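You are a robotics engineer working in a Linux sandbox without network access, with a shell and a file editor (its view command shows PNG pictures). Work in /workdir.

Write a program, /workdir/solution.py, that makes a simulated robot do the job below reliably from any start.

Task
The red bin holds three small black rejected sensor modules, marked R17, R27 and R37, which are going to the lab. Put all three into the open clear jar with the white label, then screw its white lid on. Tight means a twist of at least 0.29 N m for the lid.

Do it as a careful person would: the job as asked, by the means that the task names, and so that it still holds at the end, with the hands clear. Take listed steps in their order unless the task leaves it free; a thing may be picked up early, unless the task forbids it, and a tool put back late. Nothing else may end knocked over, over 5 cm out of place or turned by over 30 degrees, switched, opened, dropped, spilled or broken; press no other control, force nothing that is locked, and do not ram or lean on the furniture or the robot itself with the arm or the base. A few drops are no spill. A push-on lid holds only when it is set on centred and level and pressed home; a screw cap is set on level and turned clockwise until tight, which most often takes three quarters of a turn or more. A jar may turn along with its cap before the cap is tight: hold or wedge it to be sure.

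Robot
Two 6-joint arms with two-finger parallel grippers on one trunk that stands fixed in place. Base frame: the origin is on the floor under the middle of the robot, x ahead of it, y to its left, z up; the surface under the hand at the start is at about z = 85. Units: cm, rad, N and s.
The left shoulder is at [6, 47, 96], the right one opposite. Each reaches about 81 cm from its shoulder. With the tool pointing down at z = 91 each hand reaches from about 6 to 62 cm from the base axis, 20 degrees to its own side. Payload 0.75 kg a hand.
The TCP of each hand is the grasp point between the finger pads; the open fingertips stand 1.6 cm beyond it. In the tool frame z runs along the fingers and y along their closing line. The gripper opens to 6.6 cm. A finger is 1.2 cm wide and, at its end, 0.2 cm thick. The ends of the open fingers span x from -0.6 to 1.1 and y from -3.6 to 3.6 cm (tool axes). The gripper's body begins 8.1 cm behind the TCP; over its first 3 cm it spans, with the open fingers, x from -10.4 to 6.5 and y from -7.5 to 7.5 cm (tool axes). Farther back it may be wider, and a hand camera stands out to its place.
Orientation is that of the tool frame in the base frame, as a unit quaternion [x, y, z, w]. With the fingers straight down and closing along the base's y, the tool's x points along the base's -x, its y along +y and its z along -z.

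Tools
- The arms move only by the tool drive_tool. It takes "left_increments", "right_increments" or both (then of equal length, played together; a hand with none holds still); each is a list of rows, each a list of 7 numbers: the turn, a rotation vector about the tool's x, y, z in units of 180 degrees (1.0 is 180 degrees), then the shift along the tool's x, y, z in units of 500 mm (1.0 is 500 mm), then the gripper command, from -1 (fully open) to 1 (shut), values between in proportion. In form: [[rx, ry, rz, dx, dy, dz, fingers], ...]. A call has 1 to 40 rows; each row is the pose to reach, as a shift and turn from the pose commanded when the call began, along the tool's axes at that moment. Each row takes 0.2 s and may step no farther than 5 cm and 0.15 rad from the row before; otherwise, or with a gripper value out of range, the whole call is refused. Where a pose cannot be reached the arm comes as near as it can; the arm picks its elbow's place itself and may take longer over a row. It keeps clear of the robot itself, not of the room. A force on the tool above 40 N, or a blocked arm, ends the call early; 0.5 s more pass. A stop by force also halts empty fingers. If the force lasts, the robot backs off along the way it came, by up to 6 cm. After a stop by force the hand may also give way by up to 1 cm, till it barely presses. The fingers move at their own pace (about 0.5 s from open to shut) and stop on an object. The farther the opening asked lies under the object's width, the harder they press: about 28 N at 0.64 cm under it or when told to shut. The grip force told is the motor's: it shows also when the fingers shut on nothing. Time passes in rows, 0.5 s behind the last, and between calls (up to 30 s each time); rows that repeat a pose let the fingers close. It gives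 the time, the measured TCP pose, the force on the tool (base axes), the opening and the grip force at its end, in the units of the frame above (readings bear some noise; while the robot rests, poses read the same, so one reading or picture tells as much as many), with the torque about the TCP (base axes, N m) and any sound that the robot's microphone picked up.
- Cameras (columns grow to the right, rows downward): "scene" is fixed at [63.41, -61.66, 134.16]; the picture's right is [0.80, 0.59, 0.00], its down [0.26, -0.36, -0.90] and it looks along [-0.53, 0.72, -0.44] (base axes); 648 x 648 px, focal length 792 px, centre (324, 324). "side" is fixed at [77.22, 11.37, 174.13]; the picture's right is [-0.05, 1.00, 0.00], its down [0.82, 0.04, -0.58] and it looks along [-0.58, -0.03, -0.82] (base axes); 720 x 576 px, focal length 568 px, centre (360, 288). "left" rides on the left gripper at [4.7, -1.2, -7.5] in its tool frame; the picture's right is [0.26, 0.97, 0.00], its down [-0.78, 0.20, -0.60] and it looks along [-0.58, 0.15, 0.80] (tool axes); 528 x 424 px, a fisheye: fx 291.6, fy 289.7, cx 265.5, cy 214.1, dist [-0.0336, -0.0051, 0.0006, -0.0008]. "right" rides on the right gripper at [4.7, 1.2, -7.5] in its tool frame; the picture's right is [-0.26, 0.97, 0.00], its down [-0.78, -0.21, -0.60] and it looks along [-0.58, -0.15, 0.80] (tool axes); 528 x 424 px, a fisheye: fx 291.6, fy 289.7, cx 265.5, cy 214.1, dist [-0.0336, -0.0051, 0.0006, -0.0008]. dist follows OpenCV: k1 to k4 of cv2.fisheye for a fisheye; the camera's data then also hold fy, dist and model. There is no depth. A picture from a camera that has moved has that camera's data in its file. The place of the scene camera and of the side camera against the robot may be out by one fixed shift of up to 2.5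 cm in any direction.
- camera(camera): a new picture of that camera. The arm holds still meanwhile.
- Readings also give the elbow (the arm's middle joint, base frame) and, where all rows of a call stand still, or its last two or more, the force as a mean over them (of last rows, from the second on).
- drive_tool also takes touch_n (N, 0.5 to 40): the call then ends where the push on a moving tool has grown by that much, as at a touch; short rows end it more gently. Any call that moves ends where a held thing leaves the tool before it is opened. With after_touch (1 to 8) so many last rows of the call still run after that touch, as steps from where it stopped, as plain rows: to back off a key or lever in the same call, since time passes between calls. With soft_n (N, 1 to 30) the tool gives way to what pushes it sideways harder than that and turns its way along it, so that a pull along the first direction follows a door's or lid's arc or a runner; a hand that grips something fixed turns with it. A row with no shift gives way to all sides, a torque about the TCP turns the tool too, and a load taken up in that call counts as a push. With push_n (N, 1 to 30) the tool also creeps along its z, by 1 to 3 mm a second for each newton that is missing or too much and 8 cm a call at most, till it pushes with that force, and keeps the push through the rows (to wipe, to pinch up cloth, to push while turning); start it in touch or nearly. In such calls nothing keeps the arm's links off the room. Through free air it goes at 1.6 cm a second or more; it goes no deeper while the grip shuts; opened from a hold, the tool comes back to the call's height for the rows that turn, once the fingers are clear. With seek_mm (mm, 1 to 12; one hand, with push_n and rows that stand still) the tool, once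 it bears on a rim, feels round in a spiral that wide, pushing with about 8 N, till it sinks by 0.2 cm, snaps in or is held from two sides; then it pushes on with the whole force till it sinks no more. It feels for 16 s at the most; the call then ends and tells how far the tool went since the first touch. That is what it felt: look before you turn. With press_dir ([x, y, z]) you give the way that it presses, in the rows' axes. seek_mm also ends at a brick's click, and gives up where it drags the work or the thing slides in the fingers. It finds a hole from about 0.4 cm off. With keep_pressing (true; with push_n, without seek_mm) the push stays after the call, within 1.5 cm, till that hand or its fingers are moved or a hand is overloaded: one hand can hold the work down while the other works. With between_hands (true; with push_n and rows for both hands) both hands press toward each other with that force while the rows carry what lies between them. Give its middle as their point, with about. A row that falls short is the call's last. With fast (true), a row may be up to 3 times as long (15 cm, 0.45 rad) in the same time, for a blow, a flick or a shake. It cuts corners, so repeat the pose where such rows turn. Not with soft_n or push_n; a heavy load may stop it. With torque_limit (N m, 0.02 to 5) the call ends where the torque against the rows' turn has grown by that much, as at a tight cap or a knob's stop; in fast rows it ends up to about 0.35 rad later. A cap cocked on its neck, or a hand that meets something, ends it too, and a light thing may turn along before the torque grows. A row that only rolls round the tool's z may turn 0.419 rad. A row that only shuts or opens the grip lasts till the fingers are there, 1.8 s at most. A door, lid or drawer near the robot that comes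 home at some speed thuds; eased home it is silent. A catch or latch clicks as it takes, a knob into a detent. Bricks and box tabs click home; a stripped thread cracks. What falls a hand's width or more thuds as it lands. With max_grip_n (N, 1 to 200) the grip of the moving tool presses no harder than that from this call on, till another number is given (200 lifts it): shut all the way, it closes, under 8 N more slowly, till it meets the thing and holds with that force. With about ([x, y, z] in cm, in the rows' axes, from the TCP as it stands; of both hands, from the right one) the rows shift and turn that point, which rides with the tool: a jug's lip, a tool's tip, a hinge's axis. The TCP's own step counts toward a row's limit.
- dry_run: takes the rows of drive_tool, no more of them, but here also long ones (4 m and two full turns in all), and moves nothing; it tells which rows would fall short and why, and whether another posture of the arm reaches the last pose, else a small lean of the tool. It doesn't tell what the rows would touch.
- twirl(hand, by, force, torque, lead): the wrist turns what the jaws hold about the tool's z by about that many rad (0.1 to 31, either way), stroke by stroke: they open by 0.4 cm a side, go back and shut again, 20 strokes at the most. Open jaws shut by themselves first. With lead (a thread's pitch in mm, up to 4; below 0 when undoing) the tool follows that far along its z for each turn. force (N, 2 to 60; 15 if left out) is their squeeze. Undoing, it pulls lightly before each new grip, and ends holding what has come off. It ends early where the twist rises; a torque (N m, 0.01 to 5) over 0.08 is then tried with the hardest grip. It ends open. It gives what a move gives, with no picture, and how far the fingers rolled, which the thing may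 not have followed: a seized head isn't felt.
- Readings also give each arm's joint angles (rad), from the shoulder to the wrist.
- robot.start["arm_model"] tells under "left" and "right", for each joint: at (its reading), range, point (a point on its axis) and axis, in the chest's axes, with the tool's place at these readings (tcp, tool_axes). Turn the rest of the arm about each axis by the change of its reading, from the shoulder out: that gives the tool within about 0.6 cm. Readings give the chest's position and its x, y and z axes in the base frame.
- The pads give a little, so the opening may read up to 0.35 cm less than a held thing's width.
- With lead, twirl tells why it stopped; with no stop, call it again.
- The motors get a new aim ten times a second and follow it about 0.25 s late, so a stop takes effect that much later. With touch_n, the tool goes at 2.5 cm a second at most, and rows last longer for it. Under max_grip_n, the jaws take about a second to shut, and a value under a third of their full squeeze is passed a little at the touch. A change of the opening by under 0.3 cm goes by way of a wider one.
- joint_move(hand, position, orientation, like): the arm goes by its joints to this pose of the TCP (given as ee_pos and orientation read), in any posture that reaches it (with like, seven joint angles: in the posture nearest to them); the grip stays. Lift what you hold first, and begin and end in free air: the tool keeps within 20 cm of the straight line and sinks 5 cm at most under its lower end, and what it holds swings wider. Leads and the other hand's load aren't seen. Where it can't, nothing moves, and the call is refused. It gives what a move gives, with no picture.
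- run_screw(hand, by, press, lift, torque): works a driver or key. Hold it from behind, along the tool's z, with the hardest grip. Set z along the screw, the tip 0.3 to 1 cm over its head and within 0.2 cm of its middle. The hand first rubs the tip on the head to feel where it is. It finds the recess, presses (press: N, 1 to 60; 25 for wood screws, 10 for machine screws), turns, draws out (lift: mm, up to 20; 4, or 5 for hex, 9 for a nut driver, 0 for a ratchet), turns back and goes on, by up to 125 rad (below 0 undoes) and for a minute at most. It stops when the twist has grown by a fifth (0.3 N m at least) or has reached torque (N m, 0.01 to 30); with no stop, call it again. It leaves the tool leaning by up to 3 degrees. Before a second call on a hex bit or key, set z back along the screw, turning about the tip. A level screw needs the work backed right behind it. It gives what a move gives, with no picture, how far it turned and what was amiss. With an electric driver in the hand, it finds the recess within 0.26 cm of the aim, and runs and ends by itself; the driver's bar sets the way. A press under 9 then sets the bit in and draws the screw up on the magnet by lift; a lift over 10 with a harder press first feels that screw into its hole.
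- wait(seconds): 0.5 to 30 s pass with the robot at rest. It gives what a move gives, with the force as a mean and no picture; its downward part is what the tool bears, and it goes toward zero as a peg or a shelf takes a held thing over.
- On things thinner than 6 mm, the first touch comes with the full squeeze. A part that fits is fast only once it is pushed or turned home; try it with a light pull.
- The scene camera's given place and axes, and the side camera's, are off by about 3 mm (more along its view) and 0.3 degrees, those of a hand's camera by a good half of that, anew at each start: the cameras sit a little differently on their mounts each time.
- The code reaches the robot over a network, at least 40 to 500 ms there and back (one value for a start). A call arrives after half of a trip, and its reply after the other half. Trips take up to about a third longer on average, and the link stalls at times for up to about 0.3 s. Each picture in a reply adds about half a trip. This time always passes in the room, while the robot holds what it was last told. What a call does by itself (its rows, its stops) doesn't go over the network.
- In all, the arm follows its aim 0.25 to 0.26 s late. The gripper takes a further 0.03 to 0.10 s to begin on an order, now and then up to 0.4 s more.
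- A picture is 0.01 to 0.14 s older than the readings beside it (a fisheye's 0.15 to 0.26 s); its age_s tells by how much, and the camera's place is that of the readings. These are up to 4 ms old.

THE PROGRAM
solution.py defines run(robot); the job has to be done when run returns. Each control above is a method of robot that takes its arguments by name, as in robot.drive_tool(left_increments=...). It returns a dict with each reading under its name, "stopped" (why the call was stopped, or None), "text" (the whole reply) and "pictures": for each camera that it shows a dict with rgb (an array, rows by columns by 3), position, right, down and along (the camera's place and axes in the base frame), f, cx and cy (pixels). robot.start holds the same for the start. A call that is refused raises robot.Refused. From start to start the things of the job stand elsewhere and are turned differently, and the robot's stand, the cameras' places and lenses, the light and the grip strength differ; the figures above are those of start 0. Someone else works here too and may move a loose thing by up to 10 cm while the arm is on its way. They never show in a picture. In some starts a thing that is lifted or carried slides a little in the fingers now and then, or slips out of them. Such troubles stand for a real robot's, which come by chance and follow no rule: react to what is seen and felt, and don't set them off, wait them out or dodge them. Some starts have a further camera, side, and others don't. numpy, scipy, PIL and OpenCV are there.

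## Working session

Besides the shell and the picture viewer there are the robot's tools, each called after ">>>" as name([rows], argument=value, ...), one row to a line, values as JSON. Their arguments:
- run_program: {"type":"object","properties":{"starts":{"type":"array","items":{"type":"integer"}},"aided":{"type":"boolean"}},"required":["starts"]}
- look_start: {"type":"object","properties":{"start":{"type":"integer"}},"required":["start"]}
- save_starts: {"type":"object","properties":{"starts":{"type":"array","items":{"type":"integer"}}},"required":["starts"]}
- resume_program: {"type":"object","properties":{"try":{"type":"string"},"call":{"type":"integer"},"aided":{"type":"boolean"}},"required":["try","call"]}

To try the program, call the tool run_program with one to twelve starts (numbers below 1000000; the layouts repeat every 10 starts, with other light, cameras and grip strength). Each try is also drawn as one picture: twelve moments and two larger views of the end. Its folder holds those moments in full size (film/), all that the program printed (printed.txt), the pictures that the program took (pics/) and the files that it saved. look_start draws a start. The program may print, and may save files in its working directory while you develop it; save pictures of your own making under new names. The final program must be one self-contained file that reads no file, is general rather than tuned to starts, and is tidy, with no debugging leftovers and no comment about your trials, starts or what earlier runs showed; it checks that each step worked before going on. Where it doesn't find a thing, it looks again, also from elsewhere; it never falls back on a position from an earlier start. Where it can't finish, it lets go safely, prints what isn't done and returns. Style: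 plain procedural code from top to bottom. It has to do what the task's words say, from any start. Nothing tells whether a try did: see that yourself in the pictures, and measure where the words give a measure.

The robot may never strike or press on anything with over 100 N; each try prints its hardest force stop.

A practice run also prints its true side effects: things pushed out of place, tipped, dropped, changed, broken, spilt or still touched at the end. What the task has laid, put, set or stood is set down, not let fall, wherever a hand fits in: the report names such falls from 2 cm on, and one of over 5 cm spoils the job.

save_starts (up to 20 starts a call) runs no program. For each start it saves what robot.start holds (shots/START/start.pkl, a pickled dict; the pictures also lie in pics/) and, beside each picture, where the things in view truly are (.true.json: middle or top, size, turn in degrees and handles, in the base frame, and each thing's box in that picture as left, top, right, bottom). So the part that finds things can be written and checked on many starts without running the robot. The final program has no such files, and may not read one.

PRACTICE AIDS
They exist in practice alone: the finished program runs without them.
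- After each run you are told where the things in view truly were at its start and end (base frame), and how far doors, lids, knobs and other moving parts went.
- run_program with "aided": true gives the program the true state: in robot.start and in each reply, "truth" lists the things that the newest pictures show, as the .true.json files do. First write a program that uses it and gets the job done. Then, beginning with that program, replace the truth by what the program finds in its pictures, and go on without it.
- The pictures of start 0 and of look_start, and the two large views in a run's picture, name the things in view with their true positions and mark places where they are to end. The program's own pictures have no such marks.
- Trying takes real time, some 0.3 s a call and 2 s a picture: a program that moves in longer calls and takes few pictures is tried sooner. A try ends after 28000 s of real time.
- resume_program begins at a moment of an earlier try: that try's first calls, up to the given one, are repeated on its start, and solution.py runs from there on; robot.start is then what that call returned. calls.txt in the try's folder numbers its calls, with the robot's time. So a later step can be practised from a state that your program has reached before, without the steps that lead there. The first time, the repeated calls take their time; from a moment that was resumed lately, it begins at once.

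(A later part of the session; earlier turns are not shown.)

```bash
cd /workdir && cat src/c_find.py
```

```text
# ---------------------------------------------------------------- finding round things

def edges_of(view):
    """A smoothed logarithm of the picture, and how sure an edge each pixel is."""
    if not hasattr(view, "edges"):
        smooth = cv2.GaussianBlur(np.log(view.rgb.astype(np.float32) + 25), (0, 0), 0.9)
        power = sum(cv2.Sobel(smooth, -1, dx, 1 - dx, scale=1 / 8) ** 2 for dx in (0, 1)).sum(2)
        view.edges = smooth, power / (power + 8 * np.median(power[view.clear > 0]) + 1e-5)
    return view.edges


def circle_votes(views, grid, radii):
    """For each point of a level grid, how well the views show circles of these radii round it (1 at best)."""
    per_cm = 1 / (grid[1, 0, 0] - grid[0, 0, 0])
    half = int(max(radii) * per_cm) + 3
    across = (np.arange(-half, half + 1)[:, None] + 1j * np.arange(-half, half + 1)) / per_cm
    ring = sum(np.exp(-((np.abs(across) - radius) * per_cm / 0.8) ** 2) for radius in radii)
    ring /= ring.sum()
    facing = ring * np.exp(2j * np.angle(across))
    votes, seen = np.zeros(grid.shape[:2], complex), np.zeros(grid.shape[:2])
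    for view in views:
        smooth, sure = edges_of(view)
        pixels = project(view, grid)
        flat = sample(smooth, pixels)
        way = ((cv2.Sobel(flat, -1, 0, 1) + 1j * cv2.Sobel(flat, -1, 1, 0)) ** 2).sum(2)
        visible = sample(view.clear, pixels, cv2.INTER_NEAREST) * np.clip(sharpness(view, grid) / 3 - 0.5, 0, 1)
        votes += way / (np.abs(way) + 1e-9) * sample(sure, pixels) * visible
        seen += visible
    score = cv2.filter2D(votes.real, -1, facing.real) + cv2.filter2D(votes.imag, -1, facing.imag)
    return score / (cv2.filter2D(seen, -1, ring) + 0.1 * len(views))


def circle_support(view, centres, circle, axes):
    """Edge contrast along a circle (or both sides of a thin ring) round each centre, and the share in sight."""
    angle = np.linspace(0, 2 * np.pi, 72, endpoint=False)
    points = centres[:, None] + circle.radius * np.c_[np.cos(angle), np.sin(angle)] @ axes[:, :2].T
    middle = project(view, points)
    along = np.roll(middle, 1, 1) - np.roll(middle, -1, 1)
    along /= np.linalg.norm(along, axis=2, keepdims=True)
    across = along[..., ::-1] * [1, -1]
    wide = circle.tube * view.focal[0] / np.linalg.norm(points - view.p, axis=2, keepdims=True)
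    smooth, total, seen = edges_of(view)[0], [], []
    for pixels in [middle + wide * across, middle - wide * across] if circle.tube else [middle]:
        step = [np.abs(sample(smooth, pixels + way) - sample(smooth, pixels - way)).sum(2) for way in (across, along)]
        visible = sample(view.clear, pixels, cv2.INTER_NEAREST)
        total.append(visible * (step[0] - step[1]) / (step[0] + step[1] + 0.2))
        seen.append(visible)
    return np.mean(total, (0, 2)), np.mean(seen, (0, 2))


def fit_circle(views, guess, circle, reach, axes=np.eye(3)):
    """The centre of the best circle within about reach of the guess, and its contrast (1 at best)."""
    centre = np.array(guess, float)
    sight = (centre - views[-1].p) / np.linalg.norm(centre - views[-1].p)
    right = np.cross(views[-1].R[:, 1], sight)
    right /= np.linalg.norm(right)
    basis = np.array([right, np.cross(sight, right), sight])
    for side, depth, count in ((reach, min(reach, 0.8), int(reach / 0.07) | 1), (0.12, 0.4, 7), (0.04, 0.12, 7)):
        moves = np.meshgrid(*[np.linspace(-side, side, count)] * 2, np.linspace(-depth, depth, 7))
        centres = centre + np.stack(moves, -1).reshape(-1, 3) @ basis
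        total, seen = np.sum([circle_support(view, centres, circle, axes) for view in views], 0)
        best = total.argmax()
        centre = centres[best]
    return centre, total[best] / max(seen[best], 0.4)


def find_circle(views, circle, avoid=None):
    """The place on the table under the best such circle in the views, or None."""
    grid = plane_grid(*AREA, TABLE + circle.height, 8)
    votes = circle_votes(views, grid, {circle.radius - circle.tube, circle.radius + circle.tube})
    if avoid is not None:
        votes[apart(grid, avoid) < JAR_RADIUS] = 0
    if votes.max() < 0.35:
        return None
    centre, _ = fit_circle(views, grid[np.unravel_index(votes.argmax(), votes.shape)], circle, 0.3)
    return np.r_[centre[:2], TABLE]


def refind_circle(view, circle, place):
    """The place under a circle that is expected over this place, from one near view, or None."""
    for _ in range(3):
        expected = place + UP * circle.height
        centre, contrast = fit_circle([view], expected, circle, 1.3)
        if contrast < 0.25:
            break
        # One view tells the direction well and the distance badly, so take that from the known height.
        sight, trust = centre - view.p, np.array([1, 1, 9])
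        centre += sight * ((expected - centre) * trust @ sight) / (sight * trust @ sight)
        place = np.r_[centre[:2], TABLE]
        if apart(centre, expected) < 0.7:
            return place
    return None


# ---------------------------------------------------------------- finding the bin and the modules

def disc(size):
    return cv2.getStructuringElement(cv2.MORPH_ELLIPSE, (int(size) | 1,) * 2)


def flattened(view, grid):
    """The view laid on a level grid: what is in sight, what is red, and what is darker or paler than round about."""
    pixels, per_cm = project(view, grid), 1 / apart(grid[1, 0], grid[0, 0])
    rgb = sample(view.rgb, pixels)
    visible = (sample(view.clear, pixels, cv2.INTER_NEAREST) > 0) & (sharpness(view, grid) > 3)
    rgb[~visible] = np.median(view.rgb[view.clear > 0], 0)
    both = np.array([rgb, cv2.medianBlur(rgb, int(5 * per_cm) | 1)], float)
    redness = (both[..., 0] - both[..., 1:].max(-1)) / (both[..., 0] + both[..., 1:].max(-1) + 40)
    red = cv2.fillPoly(np.zeros(visible.shape, np.uint8), outlines(visible & (redness[0] > 0.18)), 1)
    return SimpleNamespace(
        visible=visible, red=visible & (red > 0),
        dark=visible & (both[0, ..., 0] < 0.5 * both[1, ..., 0]) & (redness[0] < 0.25),
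        pale=visible & (redness[1] > 0.12) & (redness[0] < 0.4 * redness[1]))


def outlines(mask):
    return cv2.findContours(mask.astype(np.uint8), cv2.RETR_EXTERNAL, cv2.CHAIN_APPROX_NONE)[0]


def box_of(outline, grid):
    """Centre, bearing of the long side, length and breadth of the box round an outline on a grid."""
    corners = cv2.boxPoints(cv2.minAreaRect(outline))[:, ::-1] * (grid[1, 0, 0] - grid[0, 0, 0])
    short, long = sorted((corners[1] - corners[0], corners[2] - corners[1]), key=np.linalg.norm)
    return (grid[0, 0] + np.r_[corners.mean(0), 0], np.degrees(np.arctan2(long[1], long[0])),
            np.linalg.norm(long), np.linalg.norm(short))


def find_bin(views, near=None):
    """The red bin's place and axes (x toward its high end) by its outline in the views, or None.

    With near, the fit starts from that bin, so that one view of a part of it is enough.
    """
    per_cm = 8
    grid = plane_grid(*AREA, TABLE, per_cm)
    flats = [flattened(view, grid) for view in views]
    red, seen = sum(flat.red * 1 for flat in flats), sum(flat.visible * 1 for flat in flats)
    outline = max(outlines(red > 0.6 * seen), key=cv2.contourArea, default=None)
    if outline is None or cv2.contourArea(outline) < 70 * per_cm ** 2:
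        return None
    sums = [(view, np.where(flat.red, 1, -1.0 * flat.visible)) for view, flat in zip(views, flats) if flat.red.any()]

    def mismatch(guess):
        corners = np.r_[guess[:2], TABLE] + BIN_CORNERS @ turn(UP * guess[2] / 6).T
        total = 0
        for view, agree in sums:
            shadow = view.p + (corners - view.p) * (TABLE - view.p[2]) / (corners[:, 2:] - view.p[2])
            hull = cv2.convexHull(((shadow - grid[0, 0])[:, 1::-1] * per_cm * 16).astype(np.int32))
            inside = cv2.fillConvexPoly(np.zeros(agree.shape, np.uint8), hull, 1, shift=4)
            total -= cv2.mean(agree, inside)[0] * cv2.countNonZero(inside)
        return total

    centre, bearing, _, _ = box_of(outline, grid)
    guesses = [(near.place, yaw_of(near.axes))] if near else [(centre, bearing), (centre, bearing + 180)]
    starts = [np.r_[place[:2], 6 * np.radians(yaw)] for place, yaw in guesses]
    best = min((minimize(mismatch, start, method="Nelder-Mead", options=dict(
        initial_simplex=start + np.r_[np.zeros((1, 3)), np.eye(3)], xatol=0.02, fatol=5)) for start in starts),
        key=lambda fit: fit.fun).x
    return SimpleNamespace(place=np.r_[best[:2], TABLE], axes=turn(UP * best[2] / 6))


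def in_bin(points, half_size):
    return (np.abs((points - world.bin.place) @ world.bin.axes[:, :2]) < half_size).all(-1)


def dark_things(views):
    """Places on the table where something dark lies from the start: trays, tools and holes."""
    grid = plane_grid(*AREA, TABLE + 0.5, 4)
    flats = [flattened(view, grid) for view in views]
    dark = sum(flat.dark * 1 for flat in flats) > 0.3 * sum(flat.visible * 1 for flat in flats)
    return grid[cv2.morphologyEx(dark.astype(np.uint8), cv2.MORPH_OPEN, np.ones((3, 3), np.uint8)) > 0]


def find_modules(view, around, radius):
    """The rejected modules near a place, nearest first: black blobs on the bin's floor, or new ones on the table."""
    per_cm = 14
    grid = plane_grid(around[:2] - radius, around[:2] + radius, TABLE + 0.65, per_cm)
    flat = flattened(view, grid)
    foreign = flat.dark | (in_bin(grid, BIN_INSIDE) & flat.pale)
    foreign = cv2.morphologyEx(foreign.astype(np.uint8), cv2.MORPH_CLOSE, disc(0.3 * per_cm))
    jar = world.jar + (JAR_RADIUS + 0.2) * np.vstack([ROUND, ROUND + 3 * UP])
    behind_jar = sample(covered(view, jar).astype(np.uint8), project(view, grid), cv2.INTER_NEAREST) > 0
    whole = cv2.erode((flat.visible & ~behind_jar).astype(np.uint8), disc(5), borderValue=0)
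    found = []
    for outline in outlines(foreign):
        place, bearing, length, breadth = box_of(outline, grid)
        if not (1.3 < length < 4 and 0.8 < breadth < 2.9 and whole[outline[:, 0, 1], outline[:, 0, 0]].all()):
            continue
        blob = cv2.fillPoly(np.zeros_like(foreign), [outline], 1) > 0
        solid = blob.sum() / per_cm ** 2 > max(1.1, 0.45 * length * breadth) and flat.dark[blob].mean() > 0.2
        inside = in_bin(place, BIN_INSIDE)
        if solid and (inside or apart(world.dark, place).min(initial=9) > 1.2):
            found.append(SimpleNamespace(place=np.r_[place[:2], TABLE + BIN_FLOOR * inside], bearing=bearing,
                                         length=length, breadth=breadth))
    return sorted(found, key=lambda module: apart(module.place, around))
```

```bash
cd /workdir && cat src/d_move.py
```

```text
# ---------------------------------------------------------------- moving

def send(arm, commands, **options):
    """Drive through these joint commands; returns why the call was stopped, or None."""
    p0, R0, _ = forward(arm, joints(arm) + arm.slack)
    rows = []
    for command in commands:
        p, R, _ = forward(arm, command)
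        rows.append([float(v) for v in (*turn_of(R0.T @ R) / np.pi, *R0.T @ (p - p0) / 50, arm.grip)])
    world.reading = world.robot.drive_tool(**{arm.name + "_increments": rows}, **options)
    stop = world.reading["stopped"]
    if stop:
        arm.slack = LAG.copy()
        if "left the tool" in stop:
            raise Slipped(f"the {arm.name} hand lost its hold")
    return stop


def follow(arm, path, lean=False):
    """Go along a path of joint readings, leading each joint by its friction. With lean the lead stays on."""
    start = last = joints(arm)
    side, commands = np.zeros(6), []
    friction = FRICTION + FRICTION_PER_CM * apart(forward(arm, path[-1])[0], arm.points[1])
    for q in path:
        moving = np.abs(q - last) > np.radians(0.05)
        side, last = np.where(moving, np.sign(q - last), side), np.where(moving, q, last)
        commands.append(q + LAG + side * friction)
    commands += [commands[-1]] * 3 + ([] if lean else [path[-1] + LAG])
    stop = send(arm, commands)
    q = joints(arm)
    if lean and not stop:
        arm.slack = commands[-1] - q
    elif not stop:
        moved = (q - start) * side > np.radians(0.15)
        arm.slack = np.where(moved, LAG, LAG + side * np.minimum((path[-1] - q) * side, 0))
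    return stop


def trace(arm, legs, lean=False):
    """Move the tool along straight legs, each a (place, axes, rows), in one go."""
    (p0, R0), path = pose(arm), [joints(arm)]
    for p, R, count in legs:
        swivel = turn_of(R @ R0.T)
        for part in np.arange(1, count + 1) / count:
            path.append(inverse(arm, p0 + (p - p0) * part, turn(swivel * part) @ R0, path[-1])[0])
        p0, R0 = p, R
    return follow(arm, path[1:], lean)


def move(arm, p, R, step=2.5, within=None, lean=False):
    """Move the tool in a straight line, and again while it ends farther off than within; returns how far off."""
    for _ in range(4 if within else 1):
        p0, R0 = pose(arm)
        count = np.ceil(max(np.linalg.norm(p - p0) / step, np.linalg.norm(turn_of(R @ R0.T)) / 0.09))
        stop = trace(arm, [(p, R, int(np.clip(count, 1, 35)))], lean)
        if stop or not within or np.abs(pose(arm)[0] - p).max() < within:
            break
    return np.linalg.norm(pose(arm)[0] - p)


def nudge(arm, change):
    """Add to the joint commands, whatever the arm leans on."""
    count = int(np.ceil(np.abs(change).max() / 0.1))
    start, command = joints(arm), joints(arm) + arm.slack
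    if not send(arm, [command + change * min(1, row / count) for row in range(1, count + 4)]):
        arm.slack = command + change - joints(arm)
    return joints(arm) - start


def lowest(arm, q):
    p, R, _ = true_forward(arm, q)
    return p[2] + (HAND @ R[2]).min()


def aloft(arm, p, R):
    """The place at or over p where the hand clears everything on the table, drawn in if that is out of reach."""
    p = np.r_[p[:2], max(p[2], CLEAR - (HAND @ R[2]).min())]
    while stretch(arm, p, R) > FAR - 0.5:
        p -= 0.25 * level(heading(arm, p))
    return p


def travel(arm, p, R):
    """Rise clear of everything on the table, swing over by the joints, and end aloft of the pose."""
    if lowest(arm, joints(arm)) < CLEAR - 0.7:
        move(arm, aloft(arm, *pose(arm)), pose(arm)[1])
    p = aloft(arm, p, R)
    bearing = heading(arm, p)
    seed = np.array([np.radians(bearing) * arm.axes[0, 2], 0.3, 1.5, 0, 1.3 - 1.4 * np.arccos(min(1, -R[2, 2])),
                     np.radians(wrapped(bearing - yaw_of(R))) * arm.axes[0, 2]])
    start, goal = joints(arm), inverse(arm, p, R, seed)[0]
    count = max(2, int(np.ceil(np.abs(goal - start) @ [20, 20, 16, 10, 11, 9])))
    path = np.linspace(start, goal, count + 1)[1:]
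    for q in path[:-1]:
        q[1] -= max(0, CLEAR - 0.7 - lowest(arm, q)) / abs(true_forward(arm, q)[2][2, 1])
    for part in np.array_split(path, -(-count // 35)):
        if follow(arm, part):
            raise GiveUp(f"the {arm.name} arm was stopped on its way")
    arm.parked = False


def park(arm):
    if not arm.parked:
        side = 1 if arm is world.left else -1
        travel(arm, np.array([21, 35 * side, 108.0]), aim(-35 * side))
        arm.parked = True


def other(arm):
    return world.right if arm is world.left else world.left


def fingers(arm, opening, force=200):
    """Set the opening (0 shuts the grip with that force); returns the opening read."""
    arm.grip, arm.taken_at = float(np.clip(1 - 2 * opening / OPEN, -1, 1)), None
    send(arm, [joints(arm) + arm.slack], max_grip_n=force)
    return width(arm)


def look(arm):
    """A new picture from this arm's hand."""
    world.reading = world.robot.wait(seconds=0.5)
    if arm.grip > 0.99 and width(arm) < 0.4:
        raise Slipped(f"the {arm.name} hand lost its hold")
    return make_view(world.robot.camera(camera=arm.name)["pictures"][arm.name], arm)


def touch_down(arm, p, R):
    """Lower the tool to a little under p until it bears on something; returns the height where it stopped."""
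    move(arm, p - 0.55 * UP, R, step=0.4, lean=True)
    return pose(arm)[0][2]


def put_back(arm):
    """Set what the hand holds down where it was taken from."""
    p, R = arm.taken_at
    travel(arm, p - 9 * R[:, 2], R)
    move(arm, p - 1.2 * R[:, 2], R, step=1.5, within=0.3)
    touch_down(arm, p, R)
    fingers(arm, width(arm) + 1.2)
    move(arm, p - 6 * R[:, 2], R, step=1)


# ---------------------------------------------------------------- room for the hands

def hand_points(opening):
    """Points all over the fingers and along the outer edges of the rest of the hand, in the tool frame."""
    points = [HAND[HAND[:, 2] < -5] * [1, part, 1] for part in (1, 0.6, 0.2)]
    for side in (-1, 1):
        corners = finger_corners(opening, side)
        points.append(np.linspace(corners[:4], corners[4:8], 12).reshape(-1, 3))
        points.append(np.linspace(corners[4:8], corners[8:], 4).reshape(-1, 3))
    return np.vstack(points)


def is_clear(points, margin, bin_=None, jar=None, lid=None, held_jar=None, modules=()):
    """Whether the points keep this far from the bin ("inside" or "outside" it) and from the things at these places."""
    tops = []
    if bin_:
        wall = np.interp((points - world.bin.place) @ world.bin.axes[:, 0], *BIN_CORNERS[[2, 1]].T[[0, 2]])
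        tops.append((~in_bin(points, BIN_INSIDE - margin) if bin_ == "inside" else
                     in_bin(points, BIN_OUTSIDE + margin), wall))
    if jar is not None:
        tops.append((apart(points, jar) < JAR_RADIUS + margin, JAR_HEIGHT + 0.4))
    if lid is not None:
        tops.append((apart(points, lid) < LID_RADIUS + margin, LID_HEIGHT))
    if held_jar is not None:
        p, R, inward = hold_pose(held_jar)
        back, aside = (p - points) @ inward, np.abs((points - p) @ R[:, 1])
        tops.append(((back > -2 - margin) & (aside < 7.5 + margin), np.where(back > 3, 22, JAR_HEIGHT)))
    for module in modules:
        off = np.abs((points - module.place) @ turn(UP * np.radians(module.bearing))[:, :2])
        tops.append(((off < np.array([module.length, module.breadth]) / 2 + margin).all(1), BIN_FLOOR + MODULE_HEIGHT))
    return not any((over & (points[:, 2] < TABLE + top + margin)).any() for over, top in tops)


def plan_grasp(arm, point, opening, yaws, leans, margin=0.0, **things):
    """The easiest way to bring the pads to a point, from (yaw, cost) and (tilt, sideways) choices, or None."""
    points, choices = hand_points(opening) - PAD, []
    leaned = np.array([aim(0, *lean) for lean in leans])
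    for yaw, yaw_cost in yaws:
        roll = abs(wrapped(yaw - heading(arm, point)))
        for R, (tilt, sideways) in zip(turn(UP * np.radians(yaw)) @ leaned, leans if roll < 150 else []):
            reach = stretch(arm, point - R @ PAD, R)
            cost = yaw_cost + (abs(tilt) + abs(sideways) * (0.5 + 1.7 * opening)) / 20 + roll / 100
            if reach < FAR:
                choices.append((cost + max(0, reach - EASY) / 3, R))
    side = "inside" if in_bin(point, BIN_INSIDE) else "outside"
    for cost, R in sorted(choices, key=lambda choice: choice[0]):
        placed = point + points @ R.T
        if placed[points[:, 2] < -3, 2].min() > TABLE + 1 and is_clear(placed, margin, side, **things):
            return SimpleNamespace(arm=arm, point=point, opening=opening, R=R, cost=cost, slide=None)
    return None


def plan_module_grasp(module, others):
    """The best grasp of a module: across its breadth if there is room, else off its middle or along its length."""
    middle, off = module.place + MODULE_HEIGHT / 2 * UP, 0.24 * module.length * level(module.bearing)
    ways = [(0, middle, 0, module.breadth), (1.5, middle + off, 0, module.breadth),
            (1.5, middle - off, 0, module.breadth), (2, middle, 90, module.length)]
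    leans = [(tilt, sideways) for tilt in range(-32, 45, 4) for sideways in range(-12, 13, 3)]
    things, best = dict(jar=world.jar, lid=world.lid, modules=others), None
    for margin, risk in ((0.2, 0), (-0.2, 3)):
        for (extra, point, across, size), arm in product(ways, (world.left, world.right)):
            if best and best.cost <= risk + extra:
                continue
            yaws = [(module.bearing + across + flip + skew, risk + extra + abs(skew) / 10)
                    for flip in (0, 180) for skew in (0, -12, 12, -24, 24)]
            plan = plan_grasp(arm, point, size + 1.2, yaws, leans, margin, **things)
            if plan and (not best or plan.cost < best.cost):
                best = plan
    return best


def plan_module_slide(module, others):
    """How to press a hemmed-in module with the fingertips and slide it to where there is more room, or None."""
    paths = module.place + np.linspace(0, 2.8, 8)[:, None] * ROUND[:, None]
    wall = (np.abs((paths - world.bin.place) @ world.bin.axes[:, :2]) - BIN_OUTSIDE).max(-1)
    room = [np.abs(wall), apart(paths, world.jar) - JAR_RADIUS, apart(paths, world.lid) - LID_RADIUS]
    way = ROUND[np.min(room + [apart(paths, each.place) for each in others], 0).mean(1).argmax()]
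    point = module.place + 1.5 * MODULE_HEIGHT * UP - 0.35 * way
    leans = [(tilt, sideways) for tilt in range(-28, 50, 7) for sideways in range(-24, 25, 8)]
    for margin, risk in ((0.0, 7), (-0.5, 10), (-1.0, 13)):
        plans = [plan_grasp(arm, point, 0.3, [(yaw, risk) for yaw in range(-180, 180, 15)], leans, margin,
                            jar=world.jar, lid=world.lid, modules=others) for arm in (world.left, world.right)]
        if any(plans):
            best = min(filter(None, plans), key=lambda plan: plan.cost)
            best.slide = 2.8 * way
            return best
    return None


def plan_module(module, seen):
    """How to take this one of the modules seen, or to free it first; None if neither can be done."""
    others = [each for each in seen if each is not module]
    return plan_module_grasp(module, others) or plan_module_slide(module, others)


def plan_lid_grasp(jar):
    """The grasp of the lid from straight above while the left hand holds the jar on this place, or None."""
    yaws = [(yaw, abs(wrapped(yaw - heading(world.left, jar))) / 60) for yaw in range(-180, 180, 15)]
    return plan_grasp(world.right, world.lid + 0.7 * UP, OPEN, yaws, [(0, 0)], 0.5, jar=jar, held_jar=jar)


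def hold_pose(jar):
    """Where the left hand holds a jar on this place from the side, and the level way it comes in along."""
    bearing = heading(world.left, jar)
    return jar + 5.4 * UP - 0.2 * level(bearing), aim(bearing, 76), level(bearing)


def can_work_at(jar, margin=0.0):
    """Whether both hands reach a jar on this place with ease, with room to hold it and to take the lid."""
    p, R, inward = hold_pose(jar)
    hand = p + hand_points(OPEN) @ R.T
    return (30 < stretch(world.right, jar + 13 * UP, aim(0)) < EASY - margin
            and 30 < stretch(world.left, jar + 12 * UP, aim(heading(world.left, jar), 50)) < EASY - margin
            and is_clear(np.vstack([hand - back * inward for back in (0, 3, 6, 8)]), 0.8 + margin, "outside",
                         lid=world.lid)
            and all(plan_lid_grasp(jar + margin * way) for way in ROUND[::3]))


def work_place():
    """The nearest free place where the jar can be worked on."""
    spots = plane_grid(world.jar[:2] - 24, world.jar[:2] + 24, TABLE, 1).reshape(-1, 3)
    for spot in sorted(spots[spots[:, 0] > world.front], key=lambda spot: apart(spot, world.jar)):
        if (is_clear(spot + JAR_RADIUS * ROUND, 2.5, "outside", lid=world.lid)
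                and (apart(world.dark, spot) < JAR_RADIUS + 1).sum() < 25 and can_work_at(spot, 0.7)):
            return spot
    raise GiveUp("there is no place for the jar that both hands reach")
```

```bash
cd /workdir && sed -n 1,420p src/e_job.py
```

```text
# ---------------------------------------------------------------- looking about

# Hand poses (x, y, z, yaw, tilt) that show the table, in postures that differ enough to measure the arms.
SURVEY = {
    "right": [(30, -34, 106, 20, 0), (40, -25, 104, 75, 0), (30, -13, 106, 10, 0), (40, -13, 104, 45, 15),
              (33, -19, 102, 45, 40)],
    "left": [(32, 22, 106, -20, 0), (42, 14, 103, 5, 8), (34, 6, 104, -75, 10), (34, -3, 103, -58, 40),
             (29, 6, 103, -58, 62)],
}


def photograph(arm, count=5, offset=(0, 0, 0)):
    """Views of the table from the first survey poses of an arm."""
    park(other(arm))
    fingers(arm, OPEN)
    views = []
    for *place, yaw, tilt in SURVEY[arm.name][:count]:
        travel(arm, np.add(place, offset), aim(yaw, tilt))
        views.append(look(arm))
    return views


def survey():
    """Measure how the arms truly stand, and find the bin, the jar and the lid."""
    views = [make_view(world.robot.start["pictures"]["scene"])]
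    for offset in ((0, 0, 0), (-3, 0, 3)):
        views += photograph(world.right, offset=offset) + photograph(world.left, offset=offset)
        for search in (4, 2, 1):
            sightings, marks = adjust(views, *match_marks(views, search))
        measured = all(sum(count > 25 for view, count in zip(views, sightings) if view.arm is arm) >= 3
                       for arm in (world.left, world.right))
        world.bin, world.dark = find_bin(views), dark_things(views)
        if measured and world.bin:
            break
    else:
        raise GiveUp("the red bin was not found" if measured else "the table shows too few marks to measure the arms")
    world.front = np.sort(marks[:, 0])[3] + 1
    world.jar = world.home = search_circle("jar", RING, views)
    world.lid = search_circle("lid", LYING_LID, views, avoid=world.jar)


def search_circle(name, circle, views=(), avoid=None):
    """Find the jar or the lid in these views, else in new ones from one hand and then from both."""
    place = find_circle(views, circle, avoid) if views else None
    views = []
    for arm in (world.right, world.left):
        if place is None:
            views += photograph(arm, 4)
            place = find_circle(views, circle, avoid)
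    if place is None:
        raise GiveUp(f"the {name} was not found")
    return place


def search_jar():
    """Find the jar anew. Where someone else has put it is where it belongs from then on."""
    place = search_circle("jar", world.jar_mark)
    if apart(place, world.jar) > 2:
        world.home = place
    world.jar = place


def jar_seen(arm):
    """Look for the jar on its known place, and correct that place."""
    place = refind_circle(look(arm), world.jar_mark, world.jar)
    if place is not None:
        world.jar = place
    return place is not None


def look_down(arm, place, yaw, distance):
    """A view of a place from above, with the hand leaning no more than its reach asks for."""
    park(other(arm))
    fingers(arm, OPEN)
    bearing = heading(arm, place)
    for tilt in range(0, 50, 5):
        R = aim(bearing, tilt) @ turn(UP * np.radians(bearing - yaw))
        p = place - R @ (CAMERA + distance * np.array([-0.12, 0, 1]))
        if stretch(arm, p, R) < EASY + 1.5:
            break
    travel(arm, p, R)
    return look(arm)


def watch_jar():
    """Look for the jar on its known place with the right hand, from that hand's side."""
    bearing = heading(world.right, world.jar)
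    travel(world.right, world.jar - 9 * level(bearing) + 17 * UP, aim(bearing, 5))
    return jar_seen(world.right)


# ---------------------------------------------------------------- the jar

def carry_jar(goal):
    """Take the jar by its top with the right hand and stand it on the goal; False if it is not seen there."""
    arm, height = world.right, (JAR_HEIGHT - 0.65) * UP
    farther = max(world.jar, goal, key=lambda place: apart(place, arm.points[1]))
    plan = plan_grasp(arm, farther + height, OPEN, [(heading(arm, farther), 0)], [(t, 0) for t in range(0, 60, 5)])
    if plan is None:
        raise GiveUp("the jar is out of reach")
    R, to_tcp = plan.R, height - plan.R @ PAD
    park(world.left)
    fingers(arm, OPEN)
    travel(arm, world.jar + to_tcp - 4.5 * R[:, 2], R)
    for back in (4.5, 2.5):
        move(arm, world.jar + to_tcp - back * R[:, 2], R, within=0.3)
        if not jar_seen(arm):
            return False
    move(arm, world.jar + to_tcp, R, step=0.7, within=0.2)
    if fingers(arm, 0, 15) > 3.8:
        arm.taken_at = pose(arm)
        way = np.vstack([place + JAR_RADIUS * ROUND for place in np.linspace(world.jar, goal, 12)])
        lift = next(lift for lift in (1.2, 2.5, 4, 6) if is_clear(way + (lift - 0.7) * UP, 0.3, "outside", lid=world.lid))
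        try:
            for place in (world.jar + lift * UP, goal + lift * UP, goal + 0.5 * UP):
                move(arm, place + to_tcp, R, step=1)
            touch_down(arm, goal + to_tcp + 0.2 * UP, R)
            move(arm, pose(arm)[0], R)
        except Slipped:
            print("The jar slipped from the fingers.")
        world.jar = np.r_[(pose(arm)[0] - to_tcp)[:2], TABLE]
    fingers(arm, OPEN)
    move(arm, pose(arm)[0] - 4.5 * R[:, 2], R, step=1)
    return jar_seen(arm)


def bring_jar_near():
    """See that the jar stands where both hands can work on it."""
    for _ in range(6):
        if can_work_at(world.jar):
            return
        if not carry_jar(work_place()):
            search_jar()
    raise GiveUp("the jar could not be brought within reach of both hands")


def put_jar_back():
    """See that the jar stands on its own place again."""
    if not watch_jar():
        search_jar()
    for _ in range(5):
        gap = apart(world.jar, world.home)
        if gap < 2.5:
            return
        if not carry_jar(world.home + (world.jar - world.home) / gap):
            search_jar()
    raise GiveUp("the jar could not be carried there")


def hold_jar():
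    """Grip the standing jar from the side with the left hand; False if it was not there."""
    arm = world.left
    park(world.right)
    fingers(arm, OPEN)
    p, R, inward = hold_pose(world.jar)
    travel(arm, p - 8 * inward, R)
    if not watch_jar():
        return False
    p, R, inward = hold_pose(world.jar)
    move(arm, p - 8 * inward, R, step=1.5)
    there = jar_seen(world.right)
    if there:
        move(arm, p - 4.8 * inward, R, within=0.15)
        there = jar_seen(arm)
    if there:
        p, R, inward = hold_pose(world.jar)
        move(arm, p, R, step=0.7)
        there = fingers(arm, 0) > 4.6
    if there:
        move(arm, pose(arm)[0] - 0.15 * UP, R)
        world.holding = True
    else:
        release_jar()
    return there


def release_jar():
    arm = world.left
    fingers(arm, OPEN)
    p, R = pose(arm)
    move(arm, p - 7 * level(yaw_of(R)) + 0.3 * UP, R, step=0.8)
    world.holding = False
    park(arm)


# ---------------------------------------------------------------- the modules

def modules_in_bin():
    """Look into the bin with the nearer hand, and follow the bin if it has been moved."""
    for _ in range(4):
        arm, before = min(world.left, world.right, key=lambda arm: apart(world.bin.place, arm.points[1])), world.bin
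        across = yaw_of(before.axes) + 90
        yaw = min(across, across + 180, key=lambda yaw: abs(wrapped(yaw - heading(arm, before.place))))
        view = look_down(arm, before.place, yaw, 24)
        found = find_bin([view], near=before)
        world.bin = found or find_bin(photograph(world.right, 4) + photograph(world.left, 4)) or before
        if found and apart(found.place, before.place) < 1.5:
            return [module for module in find_modules(view, found.place, 12) if in_bin(module.place, BIN_INSIDE)]
    raise GiveUp("the red bin was lost from sight")


def stray_modules():
    """Search the table for a module that has fallen or been moved, and that two views agree on."""
    sightings = []
    for arm in (world.left, world.right):
        for view in photograph(arm, 4):
            seen = find_modules(view, (world.bin.place + world.jar) / 2, 30)
            for module in seen:
                if any(apart(module.place, earlier.place) < 0.7 for earlier in sightings):
                    return [module]
            sightings += seen
    return []


def close_in(module, plan):
    """Bring the fingertips near a module, looking twice on the way; where the tool is to end, or None if it is gone."""
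    arm, R = plan.arm, plan.R
    to_tcp = plan.point - module.place - R @ PAD
    tips = np.vstack([finger_corners(plan.opening, side)[:4] for side in (-1, 1)])
    park(other(arm))
    fingers(arm, max(4.2, plan.opening + 1.6))
    travel(arm, module.place + to_tcp - 10 * R[:, 2], R)
    for near, slack in ((False, 1.5), (True, 0.8)):
        if near:
            move(arm, module.place + to_tcp - 4.5 * R[:, 2], R, step=1.5, within=0.25)
        seen = find_modules(look(arm), module.place, 6)
        if not seen or apart(seen[0].place, module.place) > slack:
            return None
        module = seen[0]
    fingers(arm, plan.opening)
    p = np.r_[(module.place + to_tcp)[:2], plan.point[2] - MODULE_HEIGHT / 2 - (tips @ R[2]).min()]
    move(arm, p - 1.4 * R[:, 2], R, step=1, within=0.12)
    return p


def pick_module(module, plan):
    """Take a module from the bin's floor or the table, or slide it free; whether it is in the fingers afterwards."""
    arm, R, p = plan.arm, plan.R, close_in(module, plan)
    if p is None:
        return False
    floor = touch_down(arm, p, R)
    if plan.slide is not None:
        # Pressed only lightly, the module slides and the bin stays.
        p = np.r_[p[:2], floor - 0.4]
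        move(arm, p + UP, R)
        trace(arm, [(p, R, 4), (p + plan.slide, R, 14)], lean=True)
        p = p + plan.slide
        move(arm, p + 1.6 * UP, R)
    elif floor < p[2] + 0.8:
        # Fingers that lean sideways stay on the floor, so that the upper one does not pass over the module.
        if abs(R[2, 1]) < 0.08:
            move(arm, np.r_[p[:2], floor + 0.1], R)
        if 0.5 < fingers(arm, 0, 14) < 3:
            arm.taken_at = p, R
    if not arm.taken_at and plan.slide is None:
        fingers(arm, plan.opening - 0.7)
    move(arm, p + 0.5 * UP - 6 * R[:, 2], R, step=1)
    return arm.taken_at is not None


def drop_pose(arm):
    """The lowest pose in which the fingers, a little opened, bring a module into the jar's mouth."""
    for tilt in range(0, 70, 5):
        R = aim(heading(arm, world.jar), tilt)
        if stretch(arm, world.jar + 12 * UP - R @ PAD, R) < EASY:
            break
    points = (hand_points(width(arm) + 0.7) - PAD) @ R.T
    over_rim = np.abs(apart(points, 0) - MOUTH_RADIUS - 0.2) < 0.5
    return world.jar + (JAR_HEIGHT + 0.3 - points[over_rim, 2].min(initial=0.7)) * UP - R @ PAD, R


def put_in_jar(arm):
    """Let the held module go in the jar's mouth; False if the jar is not where it was."""
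    travel(arm, *drop_pose(arm))
    for height, step, within in ((1.8, 2.5, 0.15), (0, 0.5, 0.45)):
        if not jar_seen(arm):
            return False
        p, R = drop_pose(arm)
        move(arm, p + height * UP, R, step, within)
    if not jar_seen(arm):
        return False
    fingers(arm, width(arm) + 0.7)
    world.reading = world.robot.wait(seconds=0.8)
    move(arm, p + 3.5 * UP, R, step=0.8)
    return True


def fell_in(arm):
    """Whether the jar still stands under the hand with no module beside it."""
    fingers(arm, OPEN)
    view = look(arm)
    beside = [module for module in find_modules(view, world.jar, 9) if not in_bin(module.place, BIN_INSIDE)]
    return not beside and refind_circle(view, RING, world.jar) is not None


def fill_jar():
    """Put the modules into the jar one by one, till the bin is empty and all are accounted for."""
    sure, doubtful, missed = 0, 0, []
    for _ in range(5 * MODULES):
        bring_jar_near()
        seen = modules_in_bin() or (stray_modules() if sure < MODULES else [])
        if not seen:
            break
        plans = [(module, plan_module(module, seen)) for module in seen]
        plans = [(module, plan) for module, plan in plans if plan]
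        if not plans:
            raise GiveUp("a module lies where no hand can take it")
        module, plan = min(plans, key=lambda both: both[1].cost + 4 * sum(apart(both[0].place, m) < 1 for m in missed))
        try:
            if not pick_module(module, plan):
                missed.append(module.place)
            elif not put_in_jar(plan.arm):
                put_back(plan.arm)
                search_jar()
            elif fell_in(plan.arm):
                sure += 1
            else:
                doubtful += 1
                search_jar()
        except Slipped:
            print("A module slipped from the fingers.")
            p, R = pose(plan.arm)
            doubtful += apart(p + R @ PAD, world.jar) < JAR_RADIUS
            fingers(plan.arm, plan.opening)
    if sure < MODULES and (seen or sure + doubtful < MODULES):
        raise GiveUp(f"only {sure} of the {MODULES} modules went in")


# ---------------------------------------------------------------- the lid

def pick_lid():
    """Take the lid with the fingers straight down; the tool-frame place of its open side, or None."""
    arm, plan = world.right, plan_lid_grasp(world.jar)
    if plan is None:
        return None
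    R = plan.R
    to_tcp = 1.6 * UP - R @ [0.2, 0, 0]
    fingers(arm, OPEN)
    travel(arm, world.lid, R)
    for near in (False, True):
        if near:
            move(arm, world.lid + to_tcp + 2.3 * UP, R, within=0.2)
        place = refind_circle(look(arm), LYING_LID, world.lid)
        if place is None:
            return None
        world.lid = place
    move(arm, world.lid + to_tcp + 1.8 * UP, R, within=0.12)
    table = touch_down(arm, world.lid + to_tcp, R) - 1.6
    if table > TABLE + 0.7:
        return None
    move(arm, np.r_[(world.lid + to_tcp)[:2], table + 1.8], R, within=0.12)
    if fingers(arm, 0) < 4.6:
        fingers(arm, OPEN)
        return None
    p, _ = arm.taken_at = pose(arm)
    move(arm, p + 1.2 * UP, R, step=0.6)
    return np.array([0.2, 0, p[2] - table])


def seat_lid(mouth):
    """Set the held lid over the neck. It goes on tilted, which centres it, and is then levelled and pressed home."""
    arm, bearing = world.right, heading(world.left, world.jar)
    R = aim(bearing)
    low_side = -R[:, 1]
    tilted = turn(np.cross(UP, low_side) * np.radians(12)) @ R

    def lid_at(aside, height, axes):
        return world.jar + (JAR_HEIGHT + height) * UP + aside * low_side - axes @ mouth, axes

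    travel(arm, lid_at(0, 2, R)[0] + 3.5 * level(bearing), R)
    for _ in range(3):
        move(arm, lid_at(0, 2, R)[0] + 3.5 * level(bearing), R, within=0.25)
        view, (p, axes) = look(arm), pose(arm)
        top = p + axes @ (mouth - [0, 0, LID_HEIGHT])
        centre, contrast = fit_circle([view], top, LYING_LID, 0.8, axes)
        centre = view.p + (centre - view.p) * ((top - view.p) @ axes[:, 2]) / ((centre - view.p) @ axes[:, 2])
        mouth = np.r_[((centre - p) @ axes)[:2], mouth[2]]
        if contrast < 0.25 or not jar_seen(arm):
            return False
        move(arm, *lid_at(0.7, 0.9, R), within=0.12)
        rim = touch_down(arm, *lid_at(0.7, 0, R))
        move(arm, *lid_at(0.7, 0.9, R), step=0.5)
        sunk = rim - lid_at(0, 0, R)[0][2]
        move(arm, *lid_at(0.6, 0.8 + sunk, tilted), within=0.1)
        trace(arm, [(*lid_at(0.6, sunk - 0.5, tilted), 7), (*lid_at(-0.9, sunk - 0.55, tilted), 10),
                    (*lid_at(-0.6, sunk - 0.7, R), 12), (*lid_at(-0.1, sunk - 1.2, R), 4)], lean=True)
        if pose(arm)[0][2] < rim - 0.45:
            move(arm, pose(arm)[0] - 0.4 * UP, R, lean=True)
            arm.taken_at = None
            return True
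        move(arm, pose(arm)[0] + 1.5 * UP, R, step=0.5)
    return False


def clear_neck(lid_pose):
    """If the lid has slipped onto the jar, lay it back on the table, with the tool at this pose."""
    arm, (p, R) = world.right, pose(world.right)
    fingers(arm, OPEN)
    if apart(p, world.jar) < 2:
        move(arm, np.r_[p[:2], TABLE + JAR_HEIGHT + 1.7], aim(yaw_of(R)), step=0.7, within=0.2)
        if fingers(arm, 0) > 4.85:
            arm.taken_at = lid_pose
            put_back(arm)
        fingers(arm, OPEN)


def regrip_lid():
    """Let go of the lid on the jar, turn the hand back and take the lid again."""
    arm, R = world.right, aim(heading(world.left, world.jar) + 35)
    to_tcp = (JAR_HEIGHT + 0.95) * UP - R @ [0.2, 0, 0]
    fingers(arm, OPEN)
    for _ in range(2):
        move(arm, world.jar + to_tcp, R, within=0.15)
        if not jar_seen(arm):
            raise GiveUp("the lid came off the jar")
    if fingers(arm, 0) < 4.6:
        raise GiveUp("the lid could not be gripped again")
    move(arm, pose(arm)[0] - 0.1 * UP, R, lean=True)
```

```bash
cd /workdir && sed -n 421,1000p src/e_job.py
```

```text
def twist():
    """The clockwise twist that the right wrist reads."""
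    return world.reading["right_ft_torque"][2]


def screw_lid():
    """Turn the seated lid clockwise in short strokes; returns the twist reached beyond the wrist's own friction."""
    step, idle, turned, firm_steps, reached = np.radians(7), [], 0.0, 0, 0.0
    for stroke in range(10):
        if stroke:
            regrip_lid()
        for _ in range(10 if stroke else 5):
            turned += nudge(world.right, np.r_[np.zeros(5), step])[5]
            if turned < np.pi / 2:
                idle.append(twist())
            now = twist() - np.median(idle)
            reached, firm_steps = max(reached, now), (firm_steps + 1) * (now > TIGHT)
            if now > SNUG or firm_steps > 3:
                if turned < 0.7 * np.pi:
                    raise GiveUp("the lid binds on the thread")
                return reached
    raise GiveUp("the lid does not get tight")


def close_jar():
    """Hold the jar, fetch the lid, set it on and screw it tight; returns the twist reached."""
    for _ in range(6):
        bring_jar_near()
        if not hold_jar():
            search_jar()
            continue
        try:
            mouth = pick_lid()
            if mouth is not None:
                if seat_lid(mouth):
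                    break
                put_back(world.right)
        except Slipped:
            print("The lid slipped from the fingers.")
            clear_neck(world.right.taken_at)
        park(world.right)
        release_jar()
        world.lid = search_circle("lid", LYING_LID, avoid=world.jar)
    else:
        raise GiveUp("the lid could not be set on the jar")
    world.jar_mark, world.lid = SCREWED_LID, None
    reached = screw_lid()
    let_go()
    return reached


# ---------------------------------------------------------------- the job

def let_go():
    """Free both hands without letting anything fall."""
    for arm in (world.right, world.left):
        if arm.taken_at:
            put_back(arm)
        elif arm is world.left and world.holding:
            release_jar()
        elif arm.grip > 0.99:
            fingers(arm, OPEN)
            move(arm, pose(arm)[0] + 3.5 * UP, pose(arm)[1], step=0.8)


def run(robot):
    world.robot, world.reading = robot, robot.start
    world.left, world.right = make_arm(robot.start, "left"), make_arm(robot.start, "right")
    world.jar_mark, world.holding = RING, False
    troubles = (GiveUp, Slipped, robot.Refused)
    to_do = "putting the modules into the jar and screwing its lid on"
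    try:
        survey()
        fill_jar()
        to_do = "screwing the lid on"
        reached = close_jar()
        to_do = "standing the jar back on its place"
        put_jar_back()
        print(f"Done: the {MODULES} modules are in the jar, and its lid was tightened to {reached:.2f} N m.")
    except troubles as reason:
        print(f"Not done: {to_do} ({reason}).")
    try:
        let_go()
        park(world.left)
        park(world.right)
    except troubles as reason:
        print(f"Not done: taking the hands clear ({reason}).")
```

```bash
cd /workdir && dev/mk final && cp solution.py solution_final_029.py && cat dev/x3.py && cat dev/lg.py && cat dev/t6.py && cat dev/v2.py && cat dev/dbg.py && cat dev/ev && ls runs | tail -15
```

```text
LAY=[(43.5,-12,3),(43.8,-17.2,3),(36.8,-18.1,9.3),(40.2,-7.2,10.7),(47.5,-14.4,11.9),(45.7,-14.4,6.3),(34.6,-5.5,17.7),(32.9,-9.1,16.8),(37.7,-12.8,13.6),(34.4,-3.6,13)]
S=SimpleNamespace(n={},lay=None)
def count(k): S.n[k]=S.n.get(k,0)+1; return S.n[k]
def drop(arm,why):
    note('!INJECT drop',why,pose(arm)[0]); t=arm.taken_at; fingers(arm,width(arm)+1); world.reading=world.robot.wait(seconds=1.5)
    if width(arm)<4: fingers(arm,0,14)
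    arm.taken_at=t; raise Slipped('inject')
_survey=survey
def survey():
    _survey(); S.lay=int(np.argmin([np.linalg.norm(np.r_[world.jar[:2],world.bin.place[1]]-l) for l in LAY])); note('!INJECT layout',S.lay)
_put=put_in_jar
def put_in_jar(arm):
    k=(S.lay,count('put')); p,R=pose(arm); q,Q=drop_pose(arm)
    if k in((0,1),(7,3),(9,2)): travel(arm,(world.bin.place-[0,9,0])*.5+world.jar*.5,Q); drop(arm,'mid')
    if k==(1,1): drop(arm,'in bin')
    if k==(2,1): world.jar=world.jar+[3,-3,0]; note('!INJECT jar shift')
    if k==(3,2): travel(arm,q+[0,4.2,0],Q); drop(arm,'beside jar')
    if k==(5,2): travel(arm,q+[2.4,0,0],Q); drop(arm,'rim')
    if k==(6,1): travel(arm,p-[4.5,0,0],R); drop(arm,'wall')
    if k==(8,2): travel(arm,q,Q); drop(arm,'over jar')
    return _put(arm)
_mib=modules_in_bin
def modules_in_bin():
    if (S.lay,count('mib'))==(4,2): world.bin=SimpleNamespace(place=world.bin.place+[-4,7,0],axes=world.bin.axes); note('!INJECT bin shift')
    return _mib()
_hold=hold_jar
def hold_jar():
    if (S.lay,count('hold'))==(2,1): world.jar=world.jar+[-2,4,0]; note('!INJECT jar shift')
    return _hold()
_pl=pick_lid
def pick_lid():
    if (S.lay,count('pl'))==(3,1): world.lid=world.lid+[-3,-3,0]; note('!INJECT lid shift')
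    return _pl()
_seat=seat_lid
def seat_lid(mouth):
    k=(S.lay,count('seat')); arm=world.right; p,R0=pose(arm); b=heading(world.left,world.jar); R=aim(b)
    at=lambda h: world.jar+(JAR_HEIGHT+h)*UP-R@mouth
    if k==(0,1): travel(arm,(p+world.jar)/2,R); drop(arm,'lid mid')
    if k==(1,1): move(arm,p+3*UP,R0); drop(arm,'lid low')
    if k==(4,1): travel(arm,at(2)+3.5*level(b),R); drop(arm,'lid look')
    if k==(5,1): travel(arm,at(2),R); move(arm,at(.9)-.7*R[:,1],R,within=.15); drop(arm,'lid aside')
    if k==(6,1): travel(arm,p,R0); drop(arm,'lid high')
    if k==(7,1): travel(arm,at(2),R); move(arm,at(.9),R,within=.15); drop(arm,'lid centred')
    if k==(9,1): travel(arm,at(2)+6*level(b),R); drop(arm,'lid near')
    return _seat(mouth)
_pjb=put_jar_back
def put_jar_back():
    if S.lay==8: world.jar=world.jar+[3,3,0]; note('!INJECT jar shift')
    return _pjb()
import pickle,sys,time,json,glob
exec(''.join(open(f).read() for f in sorted(glob.glob('/workdir/src/[a-z]_*.py'))))
from cam import grid,save
np.set_printoptions(suppress=True,linewidth=200,precision=2)
def loadrun(run,final=True):
    d=pickle.load(open(glob.glob(f'/workdir/runs/{run}*/log.pkl')[0],'rb')); st=d['start']
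    world.left,world.right=make_arm(st,'left'),make_arm(st,'right'); world.left.error,world.right.error=d['err']
    return d
def V(d,i):
    l=d['log'][i]; world.reading=l['reading']; pic=dict(l['pic']); pic['rgb']=cv2.imdecode(pic['rgb'],1) if pic['rgb'].ndim<3 else pic['rgb']; vars(world).update(l.get('w',{})); world.dark=d.get('dark'); v=make_view(pic,getattr(world,l['arm']) if l['arm'] else None); v.tag=l['tag']; return v
def ring(c,r,n=40,axes=np.eye(3)):
    a=np.linspace(0,2*np.pi,n,endpoint=False); return c+r*(np.cos(a)[:,None]*axes[:,0]+np.sin(a)[:,None]*axes[:,1])
def draw(v,curves,k=1,mask=False):
    im=v.rgb.copy()
    if mask: im[v.clear==0,2]=np.minimum(im[v.clear==0,2].astype(int)+60,255)
    im=cv2.resize(im,None,fx=k,fy=k,interpolation=cv2.INTER_CUBIC)
    for C,col in zip(curves,[(0,255,0),(255,0,0),(0,100,255),(255,0,255)]*9):
        for p in (project(v,C)+.5)*k-.5: cv2.circle(im,(int(round(p[0])),int(round(p[1]))),1,col,-1)
    return im
# module detector on all logged bin views
from lg import *
import re
for run in sys.argv[1:]:
  for f in sorted(glob.glob(f'/workdir/runs/{run}*/log.pkl')):
    r=f.split('/')[-2]; d=loadrun(r); out=[]
    for i,l in enumerate(d['log']):
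        if 'modules_in_bin' in l['tag'] or l['tag'].endswith('pick_module'):
            v=V(d,i); M=find_modules(v,world.bin.place,12)
            fl=flattened(v, world.bin.place + plane_grid(-BIN_INSIDE, BIN_INSIDE, 2.5, 4) @ world.bin.axes.T)
            out.append(f"{i}:"+('r%.2f '%(fl.red.sum()/fl.visible.sum()) if 'in_bin' in l['tag'] else '')+','.join('%.1f/%.1fx%.1f'%(m.place[1]-world.bin.place[1],m.length,m.breadth) for m in M))
    print(r,' '.join(out[:9]))
from lg import *
ims=[]
for a in sys.argv[1:]:
    run,i=a.split(':'); d=loadrun(run); v=V(d,int(i)); im=draw(v,[],1,True); cv2.putText(im,a,(5,20),0,.6,(255,255,0),2); ims.append(im)
save('m1.png',grid(ims,min(3,len(ims))))

# ---- dev hooks
import pickle as _pk, traceback as _tb, functools as _ft
np.set_printoptions(suppress=True,precision=2,linewidth=200)
LOG=[]; TRACE=open('trace.txt','w'); DEPTH=[0]; STACK=[]
def note(*a): print(f"{world.reading['clock']:6.1f}",' '*DEPTH[0],*a,file=TRACE,flush=True)
_mv=make_view
def make_view(picture,arm=None):
    v=_mv(picture,arm); pic=dict(picture); pic['rgb']=cv2.imencode('.png',picture['rgb'])[1]
    LOG.append(dict(pic=pic,arm=arm.name if arm else None,reading={k:x for k,x in world.reading.items() if k not in('pictures','arm_model')},tag='/'.join(STACK),w={k:getattr(world,k,None) for k in('jar','lid','bin')})); note('view',len(LOG)-1,arm.name if arm else ''); return v
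def fmt(x):
    if isinstance(x,SimpleNamespace) and hasattr(x,'cost'): return f'<{x.arm.name} {fmt(x.point)} {fmt(x.R)} o{x.opening:.1f} c{x.cost:.1f} {x.slide}>'
    if isinstance(x,SimpleNamespace): return getattr(x,'name',None) or ('<'+' '.join(fmt(getattr(x,k)) for k in('place','bearing','height') if hasattr(x,k))+'>')
    if isinstance(x,np.ndarray): return 'R(%.0f,%.0f,%.0f)'%(np.degrees(np.arctan2(-x[0,1],x[1,1])),np.degrees(np.arccos(min(1,-x[2,2]))),np.degrees(np.arcsin(x[2,1]))) if x.shape==(3,3) else str(x) if x.size<13 else '..'
    if isinstance(x,(float,np.floating)): return '%.2f'%x
    if isinstance(x,(list,tuple)): return '['+' '.join(map(fmt,x))+']' if len(x)<5 else '[%d]'%len(x)
    return str(x)
def wrap(n,block):
    f=globals()[n]
    def g(*a,**k):
        if block and DEPTH[0]<=1: checkpoint(n)
        if block: note(n,*map(fmt,a)); DEPTH[0]+=1; STACK.append(n)
        try: r=f(*a,**k)
        except Exception as e: note('!',n,type(e).__name__,e); raise
        finally:
            if block: DEPTH[0]-=1; STACK.pop()
        x=''
        if n in('move','trace','travel','touch_down'): x=('-> %s'%(pose(a[0])[0]-a[1] if n!='trace' else pose(a[0])[0]))
        if n=='nudge': x='T %s %s w %s'%(twist(),world.reading['left_ft_torque'][2],width(a[0])); a=()
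        if n=='send':
            h=[l for l in world.reading['text'].split('\n') if not l.startswith(('left','right','chest','clock'))]
            if h: note('** ',h)
        elif not block: note(n,*[fmt(i) for i in a if not isinstance(i,list)],'=',fmt(r),x)
        elif r is not None: note(n,'=',fmt(r))
        return r
    globals()[n]=g
for _n in BLOCKS:
    if _n in globals(): wrap(_n,True)
for _n in 'move travel fingers touch_down refind_circle fit_circle find_circle find_modules plan_module work_place nudge send find_bin adjust'.split(): wrap(_n,False)
CK=[]; LAST={}
def checkpoint(n): CK.append((world.reading['clock'],n,_pk.dumps({k:x for k,x in vars(world).items() if k not in('robot','reading')})))
class Spy:
    def __init__(s,r): s.r=r
    def __getattr__(s,n): return getattr(s.r,n)
    def camera(s,**k):
        r=s.r.camera(**k); T=r.get('truth') or []
        if isinstance(T,dict): T=T.get('things',T)
        for t in T:
            nm={'nozzle tip jar':'jar','lid':'lid','rejected sensor module':'mod','red reject bin':'bin'}.get(t['name'])
            if not nm: continue
            c=np.array(t['centre']+[t['yaw']/40,t['tilt']/15]); old=LAST.setdefault(nm,[])
            if not any(np.abs(c-o).max()<.25 for o in (old if nm=='mod' else old[-1:])): old.append(c); note('TRUTH',nm,t['centre'],t['yaw'],t['tilt'])
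        return r
_run=run
def run(robot):
    robot=Spy(robot)
    try: _run(robot)
    except Exception: _tb.print_exc()
    finally: _pk.dump(dict(log=LOG,start={k:x for k,x in robot.start.items() if k!='pictures'},err=[world.left.error,world.right.error],dark=getattr(world,'dark',None),ck=CK),open('log.pkl','wb'))
def resume(robot,run,t):
    d=_pk.load(open(f'/workdir/runs/{run}/log.pkl','rb')); ck=[c for c in d['ck'] if abs(c[0]-t)<.3][0]
    vars(world).update(_pk.loads(ck[2])); world.robot,world.reading=robot,robot.start
#!/bin/bash
for d in /workdir/runs/$1*; do echo "== ${d##*/}"; sed -n '/fill_jar/,$p' $d/trace.txt | grep -E '\*\*|!|TRUTH (bin|lid|jar)|search_|stray|put_back|= False|refind.*None *$' | awk '!/TRUTH lid/ || $6+0<87' | sed 's/  */ /g; s/ 85\. *\]/]/g; s/TRUTH //; s/refind_circle <> //' | cut -c1-110 | tr '\n' ';'; echo; done
029_start39
029_start40
029_start41
029_start42
029_start43
030_start29
030_start30
030_start31
030_start33
030_start34
030_start36
030_start37
030_start38
030_start42
030_start45
```

```bash
cd /workdir/dev && python v2.py 030_start30:41 030_start30:42 030_start30:43 030_start30:44 030_start30:45 030_start30:46 030_start30:47 030_start30:48 030_start30:0; ls m1.png
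```

```text
m1.png
```

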